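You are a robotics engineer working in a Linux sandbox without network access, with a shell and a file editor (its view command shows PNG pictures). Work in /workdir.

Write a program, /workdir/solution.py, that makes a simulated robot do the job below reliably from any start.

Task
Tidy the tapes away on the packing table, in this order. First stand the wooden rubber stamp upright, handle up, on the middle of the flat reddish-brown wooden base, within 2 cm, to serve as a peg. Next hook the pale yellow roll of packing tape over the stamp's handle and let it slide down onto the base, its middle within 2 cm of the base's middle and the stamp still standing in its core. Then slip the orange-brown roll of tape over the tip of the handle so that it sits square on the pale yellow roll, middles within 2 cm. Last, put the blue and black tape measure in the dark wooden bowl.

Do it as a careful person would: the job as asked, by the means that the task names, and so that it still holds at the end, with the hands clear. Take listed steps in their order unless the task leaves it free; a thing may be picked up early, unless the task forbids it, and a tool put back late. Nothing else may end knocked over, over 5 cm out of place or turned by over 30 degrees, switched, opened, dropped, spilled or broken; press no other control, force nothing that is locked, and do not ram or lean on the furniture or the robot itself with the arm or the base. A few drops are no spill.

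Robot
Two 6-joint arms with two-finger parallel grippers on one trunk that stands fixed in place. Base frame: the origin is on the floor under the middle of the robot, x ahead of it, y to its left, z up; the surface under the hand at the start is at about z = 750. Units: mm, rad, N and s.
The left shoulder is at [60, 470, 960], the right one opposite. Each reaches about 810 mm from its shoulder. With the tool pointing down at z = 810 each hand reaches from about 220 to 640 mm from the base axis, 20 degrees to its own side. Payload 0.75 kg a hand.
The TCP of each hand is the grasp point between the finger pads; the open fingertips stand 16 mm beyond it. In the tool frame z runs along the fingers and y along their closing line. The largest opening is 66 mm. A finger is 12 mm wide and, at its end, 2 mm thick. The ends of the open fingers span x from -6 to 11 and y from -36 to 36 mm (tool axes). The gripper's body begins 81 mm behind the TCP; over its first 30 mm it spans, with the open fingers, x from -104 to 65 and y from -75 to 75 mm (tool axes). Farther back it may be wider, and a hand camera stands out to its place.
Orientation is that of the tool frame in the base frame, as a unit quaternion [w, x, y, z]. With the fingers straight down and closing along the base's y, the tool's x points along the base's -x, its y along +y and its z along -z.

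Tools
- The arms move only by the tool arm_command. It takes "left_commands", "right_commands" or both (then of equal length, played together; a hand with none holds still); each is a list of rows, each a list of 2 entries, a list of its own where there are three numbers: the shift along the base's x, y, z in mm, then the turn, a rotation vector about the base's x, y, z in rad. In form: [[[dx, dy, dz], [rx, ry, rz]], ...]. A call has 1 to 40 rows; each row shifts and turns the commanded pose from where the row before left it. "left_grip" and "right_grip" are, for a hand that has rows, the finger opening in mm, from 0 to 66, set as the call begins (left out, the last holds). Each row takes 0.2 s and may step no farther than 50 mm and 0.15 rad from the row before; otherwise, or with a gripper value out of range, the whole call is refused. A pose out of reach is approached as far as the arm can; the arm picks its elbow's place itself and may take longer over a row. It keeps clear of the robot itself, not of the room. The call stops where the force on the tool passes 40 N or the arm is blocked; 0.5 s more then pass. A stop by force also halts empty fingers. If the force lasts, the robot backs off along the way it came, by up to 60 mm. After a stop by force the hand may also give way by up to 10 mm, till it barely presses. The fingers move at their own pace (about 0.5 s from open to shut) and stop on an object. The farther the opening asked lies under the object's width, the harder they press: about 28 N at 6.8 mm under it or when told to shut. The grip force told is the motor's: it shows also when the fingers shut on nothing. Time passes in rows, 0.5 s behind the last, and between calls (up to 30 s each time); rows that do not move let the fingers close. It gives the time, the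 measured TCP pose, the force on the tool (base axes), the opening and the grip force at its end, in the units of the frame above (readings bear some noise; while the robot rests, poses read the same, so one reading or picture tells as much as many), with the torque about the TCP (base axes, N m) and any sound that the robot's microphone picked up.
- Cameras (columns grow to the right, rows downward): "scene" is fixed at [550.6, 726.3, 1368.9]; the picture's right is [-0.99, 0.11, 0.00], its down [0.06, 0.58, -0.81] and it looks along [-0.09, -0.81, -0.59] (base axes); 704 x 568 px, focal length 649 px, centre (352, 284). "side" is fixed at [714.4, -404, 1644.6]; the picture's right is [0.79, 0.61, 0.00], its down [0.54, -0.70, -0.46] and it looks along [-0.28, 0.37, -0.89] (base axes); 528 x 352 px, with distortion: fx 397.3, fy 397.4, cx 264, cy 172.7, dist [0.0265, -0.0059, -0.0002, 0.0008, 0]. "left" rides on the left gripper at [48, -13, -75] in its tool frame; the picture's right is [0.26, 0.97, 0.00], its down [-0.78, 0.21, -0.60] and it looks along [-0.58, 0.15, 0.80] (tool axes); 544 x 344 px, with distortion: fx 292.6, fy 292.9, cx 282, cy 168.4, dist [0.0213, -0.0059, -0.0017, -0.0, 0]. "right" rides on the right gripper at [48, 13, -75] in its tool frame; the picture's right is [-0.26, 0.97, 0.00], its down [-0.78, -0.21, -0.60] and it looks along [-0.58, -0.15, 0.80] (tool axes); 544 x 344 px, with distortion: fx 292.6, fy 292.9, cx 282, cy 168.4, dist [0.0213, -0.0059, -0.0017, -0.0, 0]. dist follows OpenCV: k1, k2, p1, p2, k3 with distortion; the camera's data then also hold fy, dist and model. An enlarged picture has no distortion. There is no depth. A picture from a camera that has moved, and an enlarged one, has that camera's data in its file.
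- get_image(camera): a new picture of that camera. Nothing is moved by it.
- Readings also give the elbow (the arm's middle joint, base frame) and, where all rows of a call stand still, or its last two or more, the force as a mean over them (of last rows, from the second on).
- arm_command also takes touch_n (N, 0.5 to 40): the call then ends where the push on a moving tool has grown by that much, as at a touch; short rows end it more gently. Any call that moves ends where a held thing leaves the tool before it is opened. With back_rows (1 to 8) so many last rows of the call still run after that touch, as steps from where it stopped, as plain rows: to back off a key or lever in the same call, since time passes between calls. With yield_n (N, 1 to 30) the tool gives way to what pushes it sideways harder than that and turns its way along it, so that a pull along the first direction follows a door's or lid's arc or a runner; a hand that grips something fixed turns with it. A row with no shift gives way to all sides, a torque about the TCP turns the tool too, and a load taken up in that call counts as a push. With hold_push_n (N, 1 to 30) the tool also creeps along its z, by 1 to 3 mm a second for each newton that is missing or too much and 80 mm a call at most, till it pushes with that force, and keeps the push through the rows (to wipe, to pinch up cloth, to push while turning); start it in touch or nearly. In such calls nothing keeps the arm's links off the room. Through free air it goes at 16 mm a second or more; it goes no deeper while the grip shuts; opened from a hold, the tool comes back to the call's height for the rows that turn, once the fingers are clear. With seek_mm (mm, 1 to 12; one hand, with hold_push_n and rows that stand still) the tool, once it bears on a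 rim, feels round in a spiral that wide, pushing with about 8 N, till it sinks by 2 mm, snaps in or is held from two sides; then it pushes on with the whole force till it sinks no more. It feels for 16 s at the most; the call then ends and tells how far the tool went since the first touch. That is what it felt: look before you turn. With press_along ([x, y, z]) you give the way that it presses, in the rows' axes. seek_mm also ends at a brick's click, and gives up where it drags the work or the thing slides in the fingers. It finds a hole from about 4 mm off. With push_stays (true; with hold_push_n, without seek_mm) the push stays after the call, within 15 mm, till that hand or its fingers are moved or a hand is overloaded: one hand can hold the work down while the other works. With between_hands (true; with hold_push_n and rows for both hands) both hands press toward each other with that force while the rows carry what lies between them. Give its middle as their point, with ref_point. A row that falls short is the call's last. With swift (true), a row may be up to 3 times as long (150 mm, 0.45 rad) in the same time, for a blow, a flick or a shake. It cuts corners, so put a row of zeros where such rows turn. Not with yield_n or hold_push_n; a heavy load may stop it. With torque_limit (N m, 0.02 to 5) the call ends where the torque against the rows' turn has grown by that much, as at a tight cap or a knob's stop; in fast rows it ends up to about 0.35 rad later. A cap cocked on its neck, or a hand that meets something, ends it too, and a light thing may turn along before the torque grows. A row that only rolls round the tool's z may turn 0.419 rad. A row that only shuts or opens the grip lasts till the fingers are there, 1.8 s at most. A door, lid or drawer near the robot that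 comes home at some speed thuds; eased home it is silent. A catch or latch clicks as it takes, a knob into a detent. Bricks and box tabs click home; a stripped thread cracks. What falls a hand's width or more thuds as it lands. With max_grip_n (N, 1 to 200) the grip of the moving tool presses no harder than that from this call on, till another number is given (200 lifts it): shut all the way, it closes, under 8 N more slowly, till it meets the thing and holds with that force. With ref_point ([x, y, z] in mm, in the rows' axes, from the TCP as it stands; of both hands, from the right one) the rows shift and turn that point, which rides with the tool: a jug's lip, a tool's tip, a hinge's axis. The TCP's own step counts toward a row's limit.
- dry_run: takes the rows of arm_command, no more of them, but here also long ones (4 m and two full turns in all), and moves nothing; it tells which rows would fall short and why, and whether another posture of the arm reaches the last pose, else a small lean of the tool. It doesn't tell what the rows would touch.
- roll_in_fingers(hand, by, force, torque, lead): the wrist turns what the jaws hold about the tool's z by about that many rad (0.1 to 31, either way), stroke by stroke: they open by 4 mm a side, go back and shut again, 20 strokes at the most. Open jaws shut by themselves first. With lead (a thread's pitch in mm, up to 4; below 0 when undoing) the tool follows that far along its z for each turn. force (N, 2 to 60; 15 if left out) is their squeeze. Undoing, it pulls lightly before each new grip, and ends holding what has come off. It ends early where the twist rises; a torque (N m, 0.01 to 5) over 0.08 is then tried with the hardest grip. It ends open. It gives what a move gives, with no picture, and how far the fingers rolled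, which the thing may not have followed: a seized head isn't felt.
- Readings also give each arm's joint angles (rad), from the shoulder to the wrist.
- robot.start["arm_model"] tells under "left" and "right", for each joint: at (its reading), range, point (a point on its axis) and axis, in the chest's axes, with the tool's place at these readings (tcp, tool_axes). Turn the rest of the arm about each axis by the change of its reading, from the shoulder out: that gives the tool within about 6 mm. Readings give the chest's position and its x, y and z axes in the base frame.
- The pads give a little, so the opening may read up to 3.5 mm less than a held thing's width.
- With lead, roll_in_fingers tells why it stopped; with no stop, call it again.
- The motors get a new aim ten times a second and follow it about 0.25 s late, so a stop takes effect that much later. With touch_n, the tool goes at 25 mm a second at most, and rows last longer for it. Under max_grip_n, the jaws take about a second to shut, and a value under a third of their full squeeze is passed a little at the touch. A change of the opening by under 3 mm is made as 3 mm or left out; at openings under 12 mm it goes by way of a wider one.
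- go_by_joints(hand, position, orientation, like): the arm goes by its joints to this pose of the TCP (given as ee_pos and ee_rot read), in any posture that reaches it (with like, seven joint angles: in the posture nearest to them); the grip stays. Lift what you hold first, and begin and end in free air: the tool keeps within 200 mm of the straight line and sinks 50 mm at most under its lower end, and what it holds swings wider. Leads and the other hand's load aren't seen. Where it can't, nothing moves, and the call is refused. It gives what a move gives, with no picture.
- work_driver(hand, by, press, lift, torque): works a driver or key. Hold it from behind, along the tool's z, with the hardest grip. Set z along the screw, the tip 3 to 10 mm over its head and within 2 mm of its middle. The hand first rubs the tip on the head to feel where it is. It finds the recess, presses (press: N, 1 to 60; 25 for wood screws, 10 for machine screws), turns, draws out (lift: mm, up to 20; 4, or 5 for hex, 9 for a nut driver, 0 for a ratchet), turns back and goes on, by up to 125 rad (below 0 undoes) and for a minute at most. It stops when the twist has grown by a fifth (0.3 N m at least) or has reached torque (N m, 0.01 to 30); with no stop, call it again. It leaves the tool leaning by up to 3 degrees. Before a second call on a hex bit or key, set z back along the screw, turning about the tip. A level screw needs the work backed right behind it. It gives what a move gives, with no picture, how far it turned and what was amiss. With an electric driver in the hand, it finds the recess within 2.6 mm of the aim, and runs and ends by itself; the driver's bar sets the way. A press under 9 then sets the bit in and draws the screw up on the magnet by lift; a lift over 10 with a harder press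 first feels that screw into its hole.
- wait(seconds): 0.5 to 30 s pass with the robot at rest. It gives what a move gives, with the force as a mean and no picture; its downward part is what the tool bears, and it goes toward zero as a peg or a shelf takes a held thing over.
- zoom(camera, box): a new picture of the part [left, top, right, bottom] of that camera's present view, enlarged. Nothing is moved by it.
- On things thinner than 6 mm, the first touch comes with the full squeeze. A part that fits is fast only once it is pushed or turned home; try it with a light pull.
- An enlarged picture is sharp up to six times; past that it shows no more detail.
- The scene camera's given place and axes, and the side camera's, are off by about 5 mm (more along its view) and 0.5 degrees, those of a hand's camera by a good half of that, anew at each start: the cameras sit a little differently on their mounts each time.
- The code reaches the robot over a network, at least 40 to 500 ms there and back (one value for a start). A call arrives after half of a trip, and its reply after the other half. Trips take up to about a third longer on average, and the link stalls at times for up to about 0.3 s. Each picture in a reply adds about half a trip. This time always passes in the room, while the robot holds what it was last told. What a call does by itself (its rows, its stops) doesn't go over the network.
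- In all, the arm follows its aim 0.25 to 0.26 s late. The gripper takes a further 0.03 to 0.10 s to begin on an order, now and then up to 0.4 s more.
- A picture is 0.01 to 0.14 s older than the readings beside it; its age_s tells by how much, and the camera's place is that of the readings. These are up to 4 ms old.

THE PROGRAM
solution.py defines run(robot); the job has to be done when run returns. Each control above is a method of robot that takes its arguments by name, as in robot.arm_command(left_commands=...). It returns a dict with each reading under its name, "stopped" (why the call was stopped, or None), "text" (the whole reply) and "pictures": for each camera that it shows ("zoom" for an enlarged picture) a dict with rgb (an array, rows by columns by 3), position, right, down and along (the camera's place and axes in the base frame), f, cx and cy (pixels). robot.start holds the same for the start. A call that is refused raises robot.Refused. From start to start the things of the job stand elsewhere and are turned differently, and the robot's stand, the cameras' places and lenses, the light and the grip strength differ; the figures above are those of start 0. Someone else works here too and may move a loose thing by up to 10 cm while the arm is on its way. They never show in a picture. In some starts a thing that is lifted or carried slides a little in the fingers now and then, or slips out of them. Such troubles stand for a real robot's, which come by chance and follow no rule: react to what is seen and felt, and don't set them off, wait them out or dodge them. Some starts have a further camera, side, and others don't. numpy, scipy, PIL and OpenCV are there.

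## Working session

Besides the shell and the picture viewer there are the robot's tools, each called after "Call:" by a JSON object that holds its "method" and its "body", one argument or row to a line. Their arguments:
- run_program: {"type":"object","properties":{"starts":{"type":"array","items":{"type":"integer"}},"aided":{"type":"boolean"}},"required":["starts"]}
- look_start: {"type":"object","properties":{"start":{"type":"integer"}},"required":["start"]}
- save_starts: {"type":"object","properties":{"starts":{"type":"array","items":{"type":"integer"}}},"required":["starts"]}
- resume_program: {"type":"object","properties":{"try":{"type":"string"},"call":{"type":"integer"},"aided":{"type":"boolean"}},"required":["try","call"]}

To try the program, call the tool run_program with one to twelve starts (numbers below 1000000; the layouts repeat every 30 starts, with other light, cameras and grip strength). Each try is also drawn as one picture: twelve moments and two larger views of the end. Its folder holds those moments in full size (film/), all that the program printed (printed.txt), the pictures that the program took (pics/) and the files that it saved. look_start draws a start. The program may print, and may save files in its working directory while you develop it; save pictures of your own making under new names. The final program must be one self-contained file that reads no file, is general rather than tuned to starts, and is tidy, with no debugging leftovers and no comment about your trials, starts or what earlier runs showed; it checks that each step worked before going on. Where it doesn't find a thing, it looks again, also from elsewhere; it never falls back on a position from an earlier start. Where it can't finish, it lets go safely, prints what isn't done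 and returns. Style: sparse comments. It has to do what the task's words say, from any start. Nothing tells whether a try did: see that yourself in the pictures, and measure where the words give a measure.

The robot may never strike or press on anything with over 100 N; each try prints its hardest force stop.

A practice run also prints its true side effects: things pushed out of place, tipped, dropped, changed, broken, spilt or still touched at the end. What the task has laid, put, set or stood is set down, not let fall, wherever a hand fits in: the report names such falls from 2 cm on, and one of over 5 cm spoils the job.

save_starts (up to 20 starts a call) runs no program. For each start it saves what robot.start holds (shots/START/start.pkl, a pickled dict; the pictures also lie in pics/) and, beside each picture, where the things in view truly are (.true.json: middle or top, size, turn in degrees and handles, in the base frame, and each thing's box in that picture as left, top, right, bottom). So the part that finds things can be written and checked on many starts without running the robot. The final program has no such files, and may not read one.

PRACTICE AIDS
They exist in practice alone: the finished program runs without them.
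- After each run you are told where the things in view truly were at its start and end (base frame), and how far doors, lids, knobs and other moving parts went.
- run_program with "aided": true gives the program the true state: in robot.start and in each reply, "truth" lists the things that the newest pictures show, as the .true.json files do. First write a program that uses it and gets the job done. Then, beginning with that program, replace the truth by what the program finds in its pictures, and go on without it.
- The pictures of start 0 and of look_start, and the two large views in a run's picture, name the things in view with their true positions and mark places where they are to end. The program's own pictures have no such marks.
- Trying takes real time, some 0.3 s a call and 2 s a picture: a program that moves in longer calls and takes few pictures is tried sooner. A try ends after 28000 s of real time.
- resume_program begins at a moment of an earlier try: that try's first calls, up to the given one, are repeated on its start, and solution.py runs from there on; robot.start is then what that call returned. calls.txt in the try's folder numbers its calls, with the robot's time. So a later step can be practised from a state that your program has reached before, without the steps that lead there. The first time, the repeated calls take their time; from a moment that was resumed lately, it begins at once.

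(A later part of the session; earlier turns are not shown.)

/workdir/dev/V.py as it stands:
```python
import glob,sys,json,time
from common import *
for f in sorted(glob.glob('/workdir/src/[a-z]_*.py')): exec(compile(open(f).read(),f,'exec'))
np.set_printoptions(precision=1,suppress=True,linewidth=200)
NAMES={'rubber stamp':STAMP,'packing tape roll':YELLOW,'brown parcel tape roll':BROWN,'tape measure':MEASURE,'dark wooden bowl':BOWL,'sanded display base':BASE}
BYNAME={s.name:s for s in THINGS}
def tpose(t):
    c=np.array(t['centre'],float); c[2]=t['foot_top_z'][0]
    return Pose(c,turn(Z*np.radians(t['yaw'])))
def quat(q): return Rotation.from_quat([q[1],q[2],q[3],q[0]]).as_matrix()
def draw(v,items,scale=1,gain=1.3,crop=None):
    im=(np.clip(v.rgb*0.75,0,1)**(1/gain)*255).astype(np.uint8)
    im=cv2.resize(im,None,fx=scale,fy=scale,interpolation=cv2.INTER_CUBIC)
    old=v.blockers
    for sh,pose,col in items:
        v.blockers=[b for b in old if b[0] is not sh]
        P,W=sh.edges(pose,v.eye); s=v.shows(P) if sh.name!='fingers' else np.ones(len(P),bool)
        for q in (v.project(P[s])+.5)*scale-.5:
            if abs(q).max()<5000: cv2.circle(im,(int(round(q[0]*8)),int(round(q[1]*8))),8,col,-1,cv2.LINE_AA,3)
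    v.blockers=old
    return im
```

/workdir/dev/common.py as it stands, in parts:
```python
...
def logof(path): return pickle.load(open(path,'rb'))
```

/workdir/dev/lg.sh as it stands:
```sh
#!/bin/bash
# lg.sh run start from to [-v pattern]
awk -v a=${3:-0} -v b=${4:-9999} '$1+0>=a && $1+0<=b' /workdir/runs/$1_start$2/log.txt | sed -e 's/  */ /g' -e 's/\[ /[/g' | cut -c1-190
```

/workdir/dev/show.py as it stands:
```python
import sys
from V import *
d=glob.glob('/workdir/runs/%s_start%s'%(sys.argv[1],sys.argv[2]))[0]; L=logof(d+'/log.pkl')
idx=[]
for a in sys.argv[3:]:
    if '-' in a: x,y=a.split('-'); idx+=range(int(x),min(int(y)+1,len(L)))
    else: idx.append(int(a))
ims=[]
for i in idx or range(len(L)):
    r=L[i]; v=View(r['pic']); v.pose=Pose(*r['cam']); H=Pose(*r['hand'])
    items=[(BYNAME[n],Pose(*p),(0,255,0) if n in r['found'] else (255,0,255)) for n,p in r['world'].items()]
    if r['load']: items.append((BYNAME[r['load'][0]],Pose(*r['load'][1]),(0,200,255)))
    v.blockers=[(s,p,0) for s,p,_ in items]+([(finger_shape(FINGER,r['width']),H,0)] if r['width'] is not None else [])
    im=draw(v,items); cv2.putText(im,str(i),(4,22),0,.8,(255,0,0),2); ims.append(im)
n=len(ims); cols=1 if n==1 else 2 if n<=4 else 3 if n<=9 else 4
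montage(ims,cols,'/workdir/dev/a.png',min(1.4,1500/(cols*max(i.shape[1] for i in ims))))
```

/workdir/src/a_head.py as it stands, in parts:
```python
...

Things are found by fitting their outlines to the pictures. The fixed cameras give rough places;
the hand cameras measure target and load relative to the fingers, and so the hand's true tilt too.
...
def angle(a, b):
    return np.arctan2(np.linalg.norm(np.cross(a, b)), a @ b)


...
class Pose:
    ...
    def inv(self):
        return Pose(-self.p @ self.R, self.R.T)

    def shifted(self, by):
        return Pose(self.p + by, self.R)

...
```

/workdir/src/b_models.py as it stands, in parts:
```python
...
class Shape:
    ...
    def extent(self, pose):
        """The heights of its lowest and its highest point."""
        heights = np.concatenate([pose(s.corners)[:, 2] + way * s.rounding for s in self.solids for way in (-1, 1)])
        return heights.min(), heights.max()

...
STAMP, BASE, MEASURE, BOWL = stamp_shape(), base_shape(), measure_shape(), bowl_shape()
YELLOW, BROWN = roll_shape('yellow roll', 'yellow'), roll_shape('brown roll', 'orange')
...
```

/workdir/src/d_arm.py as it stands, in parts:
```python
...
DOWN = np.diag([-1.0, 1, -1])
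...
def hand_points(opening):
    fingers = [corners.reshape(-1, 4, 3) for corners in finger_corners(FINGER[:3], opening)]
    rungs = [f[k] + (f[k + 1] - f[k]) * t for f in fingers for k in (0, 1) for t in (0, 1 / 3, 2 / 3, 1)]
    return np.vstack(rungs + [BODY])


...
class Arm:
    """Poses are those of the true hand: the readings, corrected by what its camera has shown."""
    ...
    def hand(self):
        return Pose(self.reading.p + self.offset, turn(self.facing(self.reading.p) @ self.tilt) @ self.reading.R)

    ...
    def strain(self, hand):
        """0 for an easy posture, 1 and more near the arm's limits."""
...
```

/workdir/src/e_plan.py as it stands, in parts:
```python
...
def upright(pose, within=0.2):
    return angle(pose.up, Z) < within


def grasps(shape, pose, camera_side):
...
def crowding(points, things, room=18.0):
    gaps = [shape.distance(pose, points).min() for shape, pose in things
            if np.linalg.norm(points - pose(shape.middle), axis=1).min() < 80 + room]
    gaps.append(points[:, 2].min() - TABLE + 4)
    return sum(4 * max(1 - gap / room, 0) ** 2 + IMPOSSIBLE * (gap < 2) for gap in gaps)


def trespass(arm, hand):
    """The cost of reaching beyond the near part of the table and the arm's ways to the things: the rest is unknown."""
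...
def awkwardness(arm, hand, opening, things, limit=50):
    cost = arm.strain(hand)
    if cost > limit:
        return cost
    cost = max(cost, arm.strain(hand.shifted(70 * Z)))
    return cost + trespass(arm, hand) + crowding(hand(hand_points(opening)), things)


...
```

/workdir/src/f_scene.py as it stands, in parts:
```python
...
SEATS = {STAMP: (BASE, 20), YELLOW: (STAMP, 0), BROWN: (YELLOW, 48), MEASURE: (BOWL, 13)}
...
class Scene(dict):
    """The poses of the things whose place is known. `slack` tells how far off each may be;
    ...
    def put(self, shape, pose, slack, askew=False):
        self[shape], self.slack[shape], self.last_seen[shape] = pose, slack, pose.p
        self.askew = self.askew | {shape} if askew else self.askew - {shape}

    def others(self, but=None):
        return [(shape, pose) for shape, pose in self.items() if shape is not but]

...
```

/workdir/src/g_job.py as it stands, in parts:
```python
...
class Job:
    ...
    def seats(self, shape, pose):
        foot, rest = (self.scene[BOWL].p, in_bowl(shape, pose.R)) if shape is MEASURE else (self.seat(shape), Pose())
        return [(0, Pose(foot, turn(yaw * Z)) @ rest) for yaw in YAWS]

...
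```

Call:
{"method": "run_program", "body": {
  "starts": [5,7,9,13],
  "aided": true
}}

```text
start 5: the program ran to its end; ended at 822 s after 251 calls; force stops 0; side effects: spare tape tipped; picture: runs/017_start5/film.png
truly, at the start (base frame, mm): rubber stamp middle [425.0, -349.0, 789.0], turned 90.0 degrees; sanded display base middle [473.0, -58.0, 760.0], turned -81.0 degrees; packing tape roll middle [369.0, -189.0, 774.0], turned -101.0 degrees; brown parcel tape roll middle [421.0, 81.0, 774.0], turned -5.0 degrees; tape measure middle [340.0, 365.0, 783.0], turned -71.0 degrees; wood bowl top [520.0, 305.0, 757.0], turned -15.0 degrees; dark wooden bowl middle [520.0, 305.0, 778.0], turned -15.0 degrees; dark red pen middle [627.0, 13.0, 757.0], turned 78.0 degrees
truly, at the end (base frame, mm): rubber stamp middle [483.0, -53.0, 809.0], turned -166.0 degrees; sanded display base middle [474.0, -57.0, 760.0], turned -81.0 degrees; packing tape roll middle [485.0, -50.0, 794.0], turned -98.0 degrees; brown parcel tape roll middle [490.0, -72.0, 842.0], turned -21.0 degrees; tape measure middle [340.0, 365.0, 783.0], turned -71.0 degrees; wood bowl top [520.0, 305.0, 757.0], turned -15.0 degrees; dark wooden bowl middle [520.0, 305.0, 778.0], turned -15.0 degrees
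Trying again: dropped stamp.
Trying again: dropped yellow roll.
Trying again: dropped brown roll.
Trying again: the brown roll did not go all the way down.
Trying again: the stamp cannot be grasped as it seems to lie.
Trying again: the stamp cannot be grasped as it seems to lie.
Trying again: the stamp cannot be grasped as it seems to lie.
Giving up: the stamp is nowhere to be seen.
Not done: stand the stamp on the base; hook the yellow roll over the stamp; set the brown roll on the yellow one; put the tape measure in the bowl.

start 7: the program ran to its end; ended at 142 s after 63 calls; force stops 0; side effects: packing tape is still touched; picture: runs/017_start7/film.png
truly, at the start (base frame, mm): rubber stamp middle [453.0, -176.0, 789.0], turned 90.0 degrees; sanded display base middle [473.0, 24.0, 760.0], turned -179.0 degrees; packing tape roll middle [361.0, -232.0, 774.0], turned 102.0 degrees; brown parcel tape roll middle [335.0, 65.0, 774.0], turned -39.0 degrees; tape measure middle [343.0, 232.0, 783.0], turned 33.0 degrees; wood bowl top [591.0, 185.0, 757.0], turned -93.0 degrees; dark wooden bowl middle [591.0, 185.0, 778.0], turned -93.0 degrees; dark red pen middle [627.0, 13.0, 757.0], turned 78.0 degrees
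truly, at the end (base frame, mm): rubber stamp middle [473.0, 23.0, 809.0], turned 179.0 degrees; sanded display base middle [473.0, 24.0, 760.0], turned -179.0 degrees; packing tape roll middle [360.0, -231.0, 803.0], turned 101.0 degrees; brown parcel tape roll middle [335.0, 65.0, 774.0], turned -39.0 degrees; tape measure middle [343.0, 232.0, 783.0], turned 33.0 degrees; wood bowl top [591.0, 185.0, 757.0], turned -93.0 degrees; dark red pen middle [627.0, 13.0, 757.0], turned 78.0 degrees; carving wrapped in paper middle [675.0, -413.0, 766.0], turned 174.0 degrees; white wrapping sheet middle [747.0, -169.0, 751.0], its own corners [[817.0, -408.0, 751.0], [936.0, -5.0, 751.0], [677.0, 71.0, 752.0], [558.0, -332.0, 750.0]], 100% lying open; white wrapping sheet middle [756.0, -178.0, 751.0], its own corners [[836.0, -414.0, 751.0], [938.0, -6.0, 751.0], [676.0, 59.0, 751.0], [574.0, -349.0, 750.0]], 100% lying open; white wrapping sheet middle [765.0, -172.0, 750.0], its own corners [[856.0, -404.0, 750.0], [939.0, 7.0, 750.0], [674.0, 61.0, 750.0], [591.0, -351.0, 750.0]], 100% lying open; white wrapping sheet middle [772.0, -178.0, 750.0], its own corners [[873.0, -406.0, 750.0], [938.0, 9.0, 750.0], [671.0, 51.0, 750.0], [606.0, -364.0, 750.0]], 100% lying open; dark wooden bowl middle [591.0, 185.0, 778.0], turned -93.0 degrees
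Trying again: dropped stamp.
CRASH TypeError: unsupported operand type(s) for @: 'NoneType' and 'Pose'

start 9: the program ran to its end; ended at 471 s after 90 calls; force stops 0; side effects: stamp tipped; stamp was dropped, not set down; picture: runs/017_start9/film.png
truly, at the start (base frame, mm): rubber stamp middle [457.0, -352.0, 789.0], turned 90.0 degrees; sanded display base middle [422.0, -95.0, 760.0], turned 63.0 degrees; packing tape roll middle [355.0, -289.0, 774.0], turned 125.0 degrees; brown parcel tape roll middle [314.0, 42.0, 774.0], turned 180.0 degrees; tape measure middle [303.0, 215.0, 783.0], turned -40.0 degrees; wood bowl top [482.0, 297.0, 757.0], turned -10.0 degrees; dark red pen middle [577.0, 13.0, 757.0], turned 78.0 degrees; dark wooden bowl middle [482.0, 297.0, 778.0], turned -10.0 degrees; carving wrapped in paper middle [624.0, -414.0, 766.0], turned 174.0 degrees
truly, at the end (base frame, mm): rubber stamp middle [491.0, -399.0, 766.0], turned 85.0 degrees; sanded display base middle [422.0, -95.0, 760.0], turned 63.0 degrees; packing tape roll middle [355.0, -289.0, 774.0], turned 125.0 degrees; brown parcel tape roll middle [314.0, 42.0, 774.0], turned 180.0 degrees; tape measure middle [303.0, 215.0, 783.0], turned -40.0 degrees; wood bowl top [482.0, 297.0, 757.0], turned -10.0 degrees; dark wooden bowl middle [482.0, 297.0, 778.0], turned -10.0 degrees
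Trying again: dropped stamp.
Trying again: the stamp lies otherwise than it seemed.
Trying again: the stamp cannot be grasped as it seems to lie.
Trying again: the stamp cannot be grasped as it seems to lie.
Trying again: the stamp cannot be grasped as it seems to lie.
Trying again: the stamp cannot be grasped as it seems to lie.
Trying again: the stamp cannot be grasped as it seems to lie.
Trying again: the stamp cannot be grasped as it seems to lie.
Trying again: the stamp cannot be grasped as it seems to lie.
Trying again: the stamp cannot be grasped as it seems to lie.
Trying again: the stamp cannot be grasped as it seems to lie.
Trying again: the stamp cannot be grasped as it seems to lie.
Giving up: the stamp is nowhere to be seen.
Not done: stand the stamp on the base; hook the yellow roll over the stamp; set the brown roll on the yellow one; put the tape measure in the bowl.

start 13: the program ran to its end; ended at 516 s after 219 calls; force stops 0; side effects: none; picture: runs/017_start13/film.png
truly, at the start (base frame, mm): rubber stamp middle [327.0, -337.0, 789.0], turned 90.0 degrees; sanded display base middle [389.0, -8.0, 760.0], turned -84.0 degrees; packing tape roll middle [386.0, -129.0, 774.0], turned 11.0 degrees; brown parcel tape roll middle [326.0, 129.0, 774.0], turned -140.0 degrees; tape measure middle [296.0, 378.0, 783.0], turned -162.0 degrees; wood bowl top [561.0, 415.0, 757.0], turned -26.0 degrees; dark red pen middle [577.0, 63.0, 757.0], turned 78.0 degrees; dark wooden bowl middle [561.0, 415.0, 778.0], turned -26.0 degrees
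truly, at the end (base frame, mm): rubber stamp middle [393.0, -9.0, 809.0], turned -116.0 degrees; sanded display base middle [389.0, -8.0, 760.0], turned -84.0 degrees; packing tape roll middle [394.0, -7.0, 794.0], turned -46.0 degrees; brown parcel tape roll middle [394.0, -9.0, 842.0], turned -89.0 degrees; tape measure middle [561.0, 415.0, 801.0], turned -88.0 degrees; wood bowl top [561.0, 415.0, 757.0], turned -26.0 degrees; dark wooden bowl middle [561.0, 415.0, 778.0], turned -26.0 degrees
Trying again: dropped stamp.
Trying again: the right arm stopped in row 5 (right hand): the held thing left the tool; the commanded pose is now the measured one.
Trying again: dropped yellow roll.
Trying again: dropped brown roll.
Trying again: dropped tape measure.
All done.
```

```bash
cd /workdir/dev; ./lg.sh 017 9 12 60 | grep -v ' mv ' | cut -c1-150 | head -40; echo; ./lg.sh 017 7 50 70 | cut -c1-170| head -30
```

```text
012 #3 | dtilt [0. 0. 0.] doff [0. 0. 0.]
012 load [8.7 -0.1 24.9] d [0.1 -0.1 -0.8] tilt 0.6 0.87/0.71/0.72
013 TRUE stamp [456, -352, 863] yaw 90 tilt 1 foot 824
014 TRUE stamp [449, -361, 894] yaw 97 tilt 39 foot 842
015 TRUE stamp [491, -399, 766] yaw 85 tilt 89 foot 749
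017 DROP stamp t 0.05 tilt 0.69
017 TROUBLE dropped stamp
017 RECOVER
018 FIND stamp
019 hunt stamp False
019 #4 yello 0.81/0.94/0.58 NO-stamp | dtilt [-0.5 -0.1 -0.1] doff [1.4 -0.8 2.4]
021 hunt stamp True stamp [494 -400 789]
021 #5 stamp 0.74/0.89/0.42 | dtilt [-0.2 -0.1 0.1] doff [0.9 0.3 -6.2]
021 PICK stamp
024 hunt stamp True stamp~92 [499 -399 767]
024 #6 stamp~ 0.78/0.92/1.00 | dtilt [-0. 0. -0.] doff [-0. 0. 0.]
024 TROUBLE the stamp lies otherwise than it seemed
024 RECOVER
024 PICK stamp
024 STOPOVERS stamp
024 PICK stamp
024 TROUBLE the stamp cannot be grasped as it seems to lie
024 RECOVER
024 FIND stamp
025 hunt stamp True stamp~92 [500 -399 770]
025 #7 stamp~ 0.76/0.91/1.00 | dtilt [-0. 0. 0.] doff [0. -0. -0.]
025 PICK stamp
025 STOPOVERS stamp
025 PICK stamp
025 TROUBLE the stamp cannot be grasped as it seems to lie
025 RECOVER
025 FIND stamp
027 hunt stamp True stamp~88 [499 -403 767]
027 #8 yello 0.79/0.99/0.41 stamp~ 0.77/0.88/1.00 | dtilt [0.1 0.2 -0.2] doff [-1.9 -1.8 4.2]
027 PICK stamp
027 STOPOVERS stamp
027 PICK stamp
027 TROUBLE the stamp cannot be grasped as it seems to lie
027 RECOVER
027 FIND stamp

050 mv r 7 [-83 -74 -2] -> [395.9 -50.2 908.1] F [7 7 -6] w 65.9 
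051 #13 base 0.93/0.93/0.89 brown 0.72/0.90/0.45 stamp 0.76/0.85/1.00 | dtilt [0.1 0.2 0.3] doff [-0.1 -1.2 1.4]
051 world base [480 23 760] bowl [597 181 778] yello [366 -234 774] brown [342 65 774] tape [351 229 784] stamp [479 21 809]
051 PICK yellow roll
052 mv r 3 [0 0 0] -> [395.3 -50.4 908.8] F [2 2 -5] w 65.9 
053 mv r 20 [102 -275 -30] -> [496.2 -323. 896.9] F [-15 -1 0] w 65.9 
054 mv r 2 [-1 2 0] -> [495.1 -324.5 882.6] F [23 4 -3] w 65.9 
055 #14 yello 0.85/0.97/1.00 | dtilt [0.3 0.3 0.9] doff [-0.3 -3.3 -2.4]
056 mv r 3 [0 0 0] -> [494.6 -324.1 882.5] F [21 2 -3] w 34.9 
057 mv r 11 [-111 129 -39] -> [385.6 -195.5 846.5] F [16 7 -4] w 34.9 
058 mv r 2 [-4 -4 -31] -> [382.8 -196. 831.1] F [3 1 5] w 34.9 
059 #15 yello 0.79/0.96/0.34 | dtilt [0.4 0.1 -0.4] doff [-1.4 -1.8 -0.3]
060 mv r 5 [6 5 -31] -> [384.6 -194.5 797.8] F [-9 -6 6] w 34.9 
061 mv r 3 [0 0 0] -> [384.6 -193.8 797.7] F [-7 -5 5] w 12.6 
062 mv r 5 [4 1 46] -> [384.3 -194. 826.2] F [-2 -1 -12] w 12.6 
062 TRUE yello [360, -231, 802] yaw 101 tilt 0 foot 778
063 #16 | dtilt [0. 0. 0.] doff [0. 0. 0.]
063 load [9.6 43.2 17.7] d [-0.3 -0.7 1.3] tilt 0.4 0.83/0.78/0.30
063 Traceback (most recent call last):
063 cpu 40
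```

```bash
cd /workdir/dev; ./lg.sh 017 5 12 200 | grep -v ' mv ' | grep -E 'DROP|TROUB|PICK|PLACE|STOP|hunt|FIND|world|tilt [0-9][0-9] |INSPECT' | cut -c1-150 | head -70
```

```text
015 TRUE stamp [424, -336, 870] yaw 93 tilt 35 foot 818
016 TRUE stamp [420, -334, 861] yaw 93 tilt 35 foot 809
019 DROP stamp t 0.13 tilt 0.62
019 TROUBLE dropped stamp
020 FIND stamp
021 hunt stamp True stamp [413 -364 789]
021 PICK stamp
032 PLACE right
044 INSPECT stamp
047 world base [484 -54 760] bowl [528 309 778] yello [381 -184 774] brown [430 84 774] tape [348 366 784] stamp [485 -55 809]
047 PICK yellow roll
061 TRUE yello [409, -142, 907] yaw -116 tilt 34 foot 848
062 TRUE yello [411, -140, 903] yaw -116 tilt 35 foot 843
065 DROP yellow roll t 0.34 tilt 0.56
065 TROUBLE dropped yellow roll
066 FIND yellow roll
067 hunt yello False
069 hunt yello False
071 hunt yello True yello [473 -164 774]
071 #17 world base [485 -53 760] bowl [528 309 778] brown [430 84 774] tape [348 366 784] stamp [487 -55 809] yello [473 -164 774] missing []
071 PICK yellow roll
082 PLACE right
090 TRUE yello [467, -61, 829] yaw -99 tilt 13 foot 791
091 hunt stamp False stamp [486 -54 809]
092 TRUE yello [465, -62, 828] yaw -100 tilt 16 foot 788
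093 TRUE yello [466, -65, 810] yaw -100 tilt 16 foot 769
098 INSPECT yellow roll
102 world base [484 -54 760] bowl [528 309 778] brown [430 84 774] tape [348 366 784] stamp [487 -54 809] yello [491 -51 794]
102 PICK brown roll
116 TRUE brown [456, 25, 925] yaw 12 tilt 37 foot 876
117 TRUE brown [558, -16, 800] yaw 94 tilt 90 foot 730
118 TRUE brown [563, -90, 800] yaw 94 tilt 90 foot 730
119 TRUE brown [563, -95, 800] yaw 94 tilt 90 foot 730
119 DROP brown roll t 0.41 tilt 0.60
119 TROUBLE dropped brown roll
120 FIND brown roll
121 hunt brown False
123 hunt brown False
125 hunt brown True brown~91 [571 -87 795]
125 #30 world base [484 -54 760] bowl [528 309 778] tape [348 366 784] stamp [487 -54 809] yello [490 -50 794] brown~91 [571 -87 795] missing []
125 PICK brown roll
136 TRUE brown [569, -93, 800] yaw 95 tilt 92 foot 730
137 TRUE brown [571, -94, 801] yaw 94 tilt 93 foot 730
138 TRUE brown [575, -94, 802] yaw 89 tilt 96 foot 730
139 TRUE brown [575, -95, 823] yaw 87 tilt 97 foot 751
140 PLACE right
141 TRUE brown [577, -95, 948] yaw 87 tilt 97 foot 876
152 TROUBLE the brown roll did not go all the way down
153 PLACE right
166 INSPECT brown roll
169 hunt base False base [484 -54 760]
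169 world bowl [528 309 778] tape [348 366 784] stamp [489 -53 809] yello [489 -52 794] brown [489 -53 842]
169 FIND base
170 hunt base False
173 hunt base True base [473 -40 760]
173 STOPOVERS stamp
173 PICK stamp
173 TROUBLE the stamp cannot be grasped as it seems to lie
173 FIND stamp
174 hunt stamp False
176 hunt stamp False
178 hunt stamp True stamp [493 -49 809]
178 #45 world bowl [528 309 778] tape [348 366 784] yello [489 -52 794] brown [489 -53 842] base [474 -41 760] stamp [493 -49 809] missing []
178 STOPOVERS stamp
178 PICK stamp
178 TROUBLE the stamp cannot be grasped as it seems to lie
178 FIND stamp
180 hunt stamp False
183 hunt stamp False
185 hunt stamp False
```

```bash
cd /workdir/dev; ./lg.sh 017 5 139 174 | cut -c1-150 | grep -vE 'mv r 3 \[0 0 0\]' | head -70; python show.py 017 5 34-42
```

```text
139 mv r 5 [1 1 34] -> [554.1 -143.7 825.2] F [-2 0 -10] w 13.0 
139 TRUE brown [575, -95, 823] yaw 87 tilt 97 foot 751
140 #33 | dtilt [0. 0. 0.] doff [0. 0. 0.]
140 load [14.5 -43.7 20.3] d [1.3 0.2 7.5] tilt 88.6 0.68/1.00/0.12
140 PLACE right
141 mv r 8 [-4 -3 125] -> [555.7 -142.6 949.8] F [-2 -1 -10] w 13.0 
141 TRUE brown [577, -95, 948] yaw 87 tilt 97 foot 876
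142 mv r 19 [-129 24 -28] -> [430.1 -117.4 953.8] F [3 2 3] w 13.0 
142 TRUE brown [471, -102, 929] yaw -17 tilt 158 foot 881
143 mv r 2 [0 0 3] -> [428.8 -117.7 942.9] F [16 10 1] w 13.0 
143 TRUE brown [470, -102, 919] yaw -17 tilt 160 foot 872
144 #34 | dtilt [0. 0. 0.] doff [0. 0. 0.]
144 load [16.4 -43.4 25. ] d [1.9 0.2 4.7] tilt 34.1 0.66/0.84/0.15
145 mv r 2 [2 0 19] -> [429.8 -118.1 952. ] F [0 0 -10] w 13.0 
145 TRUE brown [471, -102, 928] yaw -17 tilt 160 foot 882
146 mv r 9 [23 19 -19] -> [451.7 -99. 951.8] F [-20 -8 0] w 13.0 
146 TRUE brown [486, -70, 927] yaw -19 tilt 167 foot 887
147 mv r 4 [1 0 -40] -> [452.4 -99. 914.8] F [-7 -3 3] w 13.0 
147 TRUE brown [486, -70, 890] yaw -18 tilt 166 foot 850
148 #35 | dtilt [0. 0. 0.] doff [0. 0. 0.]
148 load [16. -43.4 25.3] d [-0.4 0. 0.2] tilt 0.5 0.89/0.80/0.15
149 mv r 7 [-1 -1 -42] -> [452.6 -99.9 875.6] F [4 1 4] w 13.0 
149 TRUE brown [487, -71, 850] yaw -19 tilt 167 foot 810
150 #36 | dtilt [0. 0. 0.] doff [0. 0. 0.]
150 load [14.6 -43.4 25.8] d [-1.4 -0. 0.5] tilt 1.1 0.88/0.86/0.15
151 mv r 5 [1 3 -15] -> [456. -96.6 874.1] F [-17 -11 15] w 13.0 
151 TRUE stamp [482, -54, 809] yaw -166 tilt 0 foot 770
151 TRUE yello [484, -51, 794] yaw -98 tilt 0 foot 770
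151 TRUE brown [491, -68, 850] yaw -19 tilt 166 foot 811
152 mv r 2 [0 2 13] -> [456.4 -96.2 874.2] F [-2 -2 5] w 13.0 
152 TROUBLE the brown roll did not go all the way down
152 RECOVER
153 mv r 8 [3 1 86] -> [457.4 -94.2 931.6] F [-1 1 -9] w 13.0 
153 TRUE brown [492, -66, 908] yaw -19 tilt 166 foot 868
153 PLACE right
154 mv r 2 [-1 0 18] -> [456.7 -94.5 950.1] F [-2 0 -10] w 13.0 
154 TRUE brown [491, -66, 926] yaw -19 tilt 166 foot 886
155 mv r 8 [-25 -30 -7] -> [433.7 -124.2 950.8] F [20 10 -3] w 13.0 
155 TRUE brown [474, -106, 926] yaw -17 tilt 163 foot 883
156 #37 | dtilt [0. 0. 0.] doff [0. 0. 0.]
156 load [16.5 -43.7 24.7] d [1.9 -0.3 -1.1] tilt 29.7 0.74/0.93/0.15
157 mv r 8 [22 25 -17] -> [452.5 -99.4 947.7] F [-20 -7 0] w 13.0 
157 TRUE brown [487, -71, 922] yaw -19 tilt 167 foot 884
158 mv r 3 [0 0 -36] -> [453.3 -98.7 916. ] F [-5 -2 3] w 13.0 
158 TRUE brown [487, -70, 891] yaw -18 tilt 167 foot 852
159 #38 | dtilt [0. 0. 0.] doff [0. 0. 0.]
159 load [15.6 -43.4 25.5] d [-0.9 0.3 0.8] tilt 0.7 0.91/0.81/0.15
160 mv r 7 [-2 -1 -43] -> [451.7 -100.2 874.4] F [2 0 5] w 13.0 
160 TRUE brown [485, -71, 849] yaw -18 tilt 167 foot 810
161 #39 | dtilt [0. 0. 0.] doff [0. 0. 0.]
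161 load [10.6 -43.5 26.4] d [-5. -0.1 0.9] tilt 6.8 0.92/0.86/0.12
162 mv r 3 [6 5 25] -> [453.9 -98.2 873.2] F [5 0 -9] w 13.0 
162 TRUE brown [489, -73, 846] yaw -20 tilt 174 foot 815
163 mv r 4 [-5 -5 -40] -> [454.3 -98.2 869. ] F [-8 -4 11] w 13.0 
163 TRUE brown [490, -73, 843] yaw -20 tilt 173 foot 811
164 mv r 2 [1 1 11] -> [454.5 -98.2 869.1] F [-3 -2 5] w 13.0 
165 TRUE brown [490, -73, 842] yaw -20 tilt 178 foot 815
166 mv r 8 [3 1 80] -> [455.8 -97.7 925.7] F [-3 -1 -7] w 22.1 
166 TRUE brown [490, -72, 842] yaw -21 tilt 180 foot 818
166 INSPECT brown roll
168 mv r 9 [35 -132 8] -> [491.1 -226.7 938.6] F [6 3 -7] w 66.0 
169 hunt base False base [484 -54 760]
169 #40 brown 0.88/0.90/0.57 NO-base | dtilt [-0.4 -0.1 0.1] doff [-0.6 9.5 3.5]
169 world bowl [528 309 778] tape [348 366 784] stamp [489 -53 809] yello [489 -52 794] brown [489 -53 842]
169 FIND base
170 hunt base False
170 #41 brown 0.85/0.88/0.58 NO-base | dtilt [0.1 0.1 -0. ] doff [0.4 -0.4 0.7]
171 mv r 3 [2 1 31] -> [492.8 -226.8 967.5] F [-1 0 -8] w 66.0 
172 mv r 23 [-101 133 -5] -> [392.8 -95.8 981.9] F [-16 -18 -7] w 66.0 
173 hunt base True base [473 -40 760]
```

View /workdir/dev/a.png

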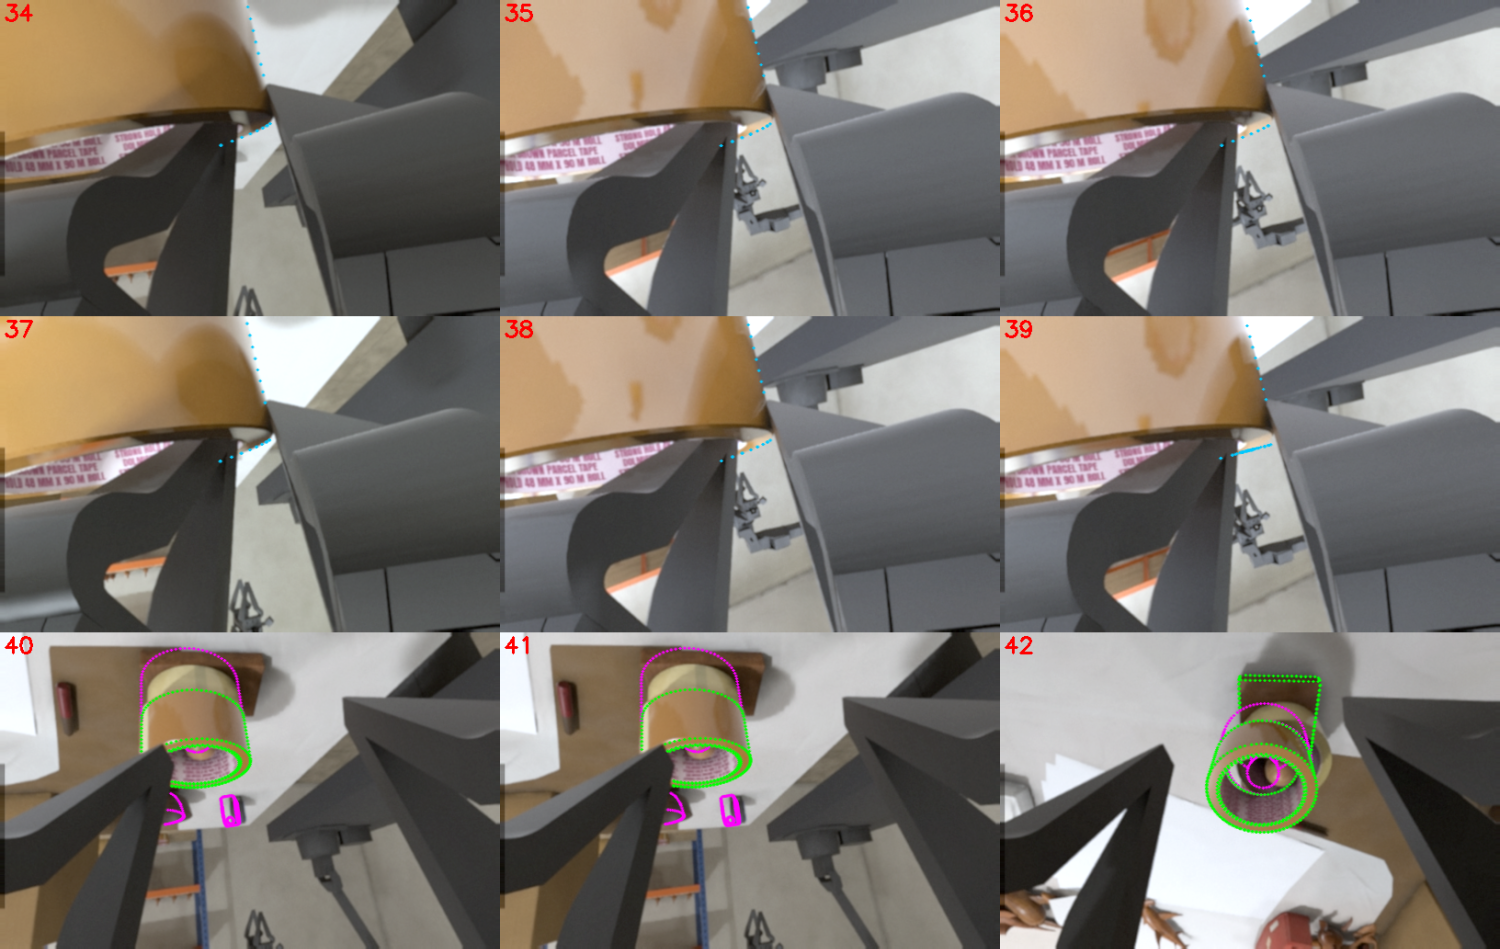

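```bash
cd /workdir/dev; cat > J.py <<'E'
from V import *
class Fake:
    class Refused(Exception): pass
    start={'pictures':{}}
def mkarm(side,sc):
    a=Arm.__new__(Arm); a.side=side; a.shoulder=np.array([60,470 if side=='left' else -470,960.]); a.links=np.array([306,300,200.]); a.places=sc.last_seen
    a.home=Pose(a.shoulder+[230,20*np.sign(a.shoulder[1]),90],DOWN); a.reading=a.home; a.offset=np.zeros(3); a.tilt=np.zeros(3); a.load=a.hold=None; a.width=66
    a.mount=Pose([48,-13 if side=='left' else 13,-75]); return a
def mkjob(world):
    j=Job.__new__(Job); j.scene=sc=Scene(Fake())
    for s,p in world.items(): sc.put(s,p,1.5,not upright(p,.05))
    j.arms=[mkarm(s,sc) for s in ('left','right')]; j.bare_spots=[p.p for s,p in world.items() if s in SEATS]; j.setbacks=0
    return j
def jobat(run,start,i):
    L=logof('/workdir/runs/%s_start%s/log.pkl'%(run,start)); r=L[i]
    j=mkjob({BYNAME[n]:Pose(*p) for n,p in r['world'].items()})
    j.bare_spots=[np.array(p[0]) for n,p in L[0]['world'].items() if BYNAME[n] in SEATS]
    a=j.arm=j.arms[r['side']=='right']; a.reading=Pose(*r['hand']); a.width=r['width']; a.mount=a.hand.inv()@Pose(*r['cam'])
    if r['load']: a.load=BYNAME[r['load'][0]]; a.hold=a.hand.inv()@Pose(*r['load'][1])
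    return j
def parts(arm,hand,opening,things):
    return 'lean %.0f strain %.1f up %.1f tres %.1f crowd %.1f'%(np.degrees(angle(hand.up,-Z)),arm.strain(hand),arm.strain(hand.shifted(70*Z)),trespass(arm,hand),crowding(hand(hand_points(opening)),things))
E
cat > t19.py <<'E'
from J import *
j=jobat('017',7,16); a=j.arm; th=j.scene.others()
o=sorted([(awkwardness(a,s@a.hold.inv(),22,th),parts(a,s@a.hold.inv(),22,th)) for c,s in j.seats(YELLOW,a.hand@a.hold)])
for x in o[:4]: print('%.1f'%x[0],x[1])
j=jobat('017',9,6); a=j.arm; th=j.scene.others(STAMP); P=j.scene[STAMP]; print(P.p,P.up,STAMP.extent(P))
G=sorted([(g.cost+awkwardness(a,P@g.hand,g.opening,th),i,g) for i,g in enumerate(grasps(STAMP,P,1))])
for c,_,g in G[:6]:
    o=sorted([(awkwardness(a,s@g.hand,39,th),parts(a,s@g.hand,39,th)) for c,s in j.seats(STAMP,P)])
    print('%.1f'%c,parts(a,P@g.hand,g.opening,th),'| %.1f'%o[0][0],o[0][1])
E
python t19.py; ./lg.sh 017 13 12 50 | grep -E 'TRUE stamp|TROUB|DROP' | cut -c1-100
```

```text
21.7 lean 27 strain 0.1 up 0.2 tres 0.0 crowd 21.4
21.7 lean 27 strain 0.1 up 0.3 tres 0.0 crowd 21.4
21.9 lean 27 strain 0.2 up 0.5 tres 0.0 crowd 21.4
22.0 lean 27 strain 0.3 up 0.5 tres 0.0 crowd 21.4
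[ 459.7 -395.7  769.1] [ 1.  -0.1 -0. ] (np.float64(750.6763259771872), np.float64(784.5145020901297))
20.8 lean 24 strain 0.1 up 0.2 tres 19.2 crowd 1.3 | 2.4 lean 68 strain 2.3 up 2.4 tres 0.0 crowd 0.0
24.3 lean 32 strain 1.2 up 1.5 tres 21.2 crowd 1.2 | 1.5 lean 60 strain 1.5 up 1.5 tres 0.0 crowd 0.0
28.4 lean 35 strain 2.7 up 3.7 tres 21.3 crowd 3.1 | 1.5 lean 60 strain 1.5 up 1.5 tres 0.0 crowd 0.0
34.9 lean 39 strain 7.2 up 11.5 tres 21.8 crowd 1.2 | 1.0 lean 53 strain 1.0 up 1.0 tres 0.0 crowd 0.0
40.9 lean 29 strain 0.0 up 0.1 tres 18.8 crowd 21.8 | 2.4 lean 68 strain 2.3 up 2.4 tres 0.0 crowd 0.0
41.3 lean 28 strain 0.4 up 0.5 tres 19.4 crowd 21.2 | 2.4 lean 68 strain 2.3 up 2.4 tres 0.0 crowd 0.0
012 TRUE stamp [326, -337, 818] yaw 89 tilt 0 foot 779
014 TRUE stamp [327, -336, 866] yaw 89 tilt 0 foot 827
015 TRUE stamp [375, -84, 870] yaw 177 tilt 27 foot 824
016 TRUE stamp [384, -40, 783] yaw -175 tilt 94 foot 765
018 DROP stamp t 0.69 tilt 0.49
018 TROUBLE dropped stamp
034 TRUE stamp [383, -43, 783] yaw -177 tilt 95 foot 763
034 TROUBLE the right arm stopped in row 5 (right hand): the held thing left the tool; the commanded
047 TRUE stamp [383, -44, 809] yaw -177 tilt 95 foot 790
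049 TRUE stamp [383, -43, 885] yaw -177 tilt 95 foot 865
050 TRUE stamp [285, -30, 869] yaw -116 tilt 31 foot 827
```

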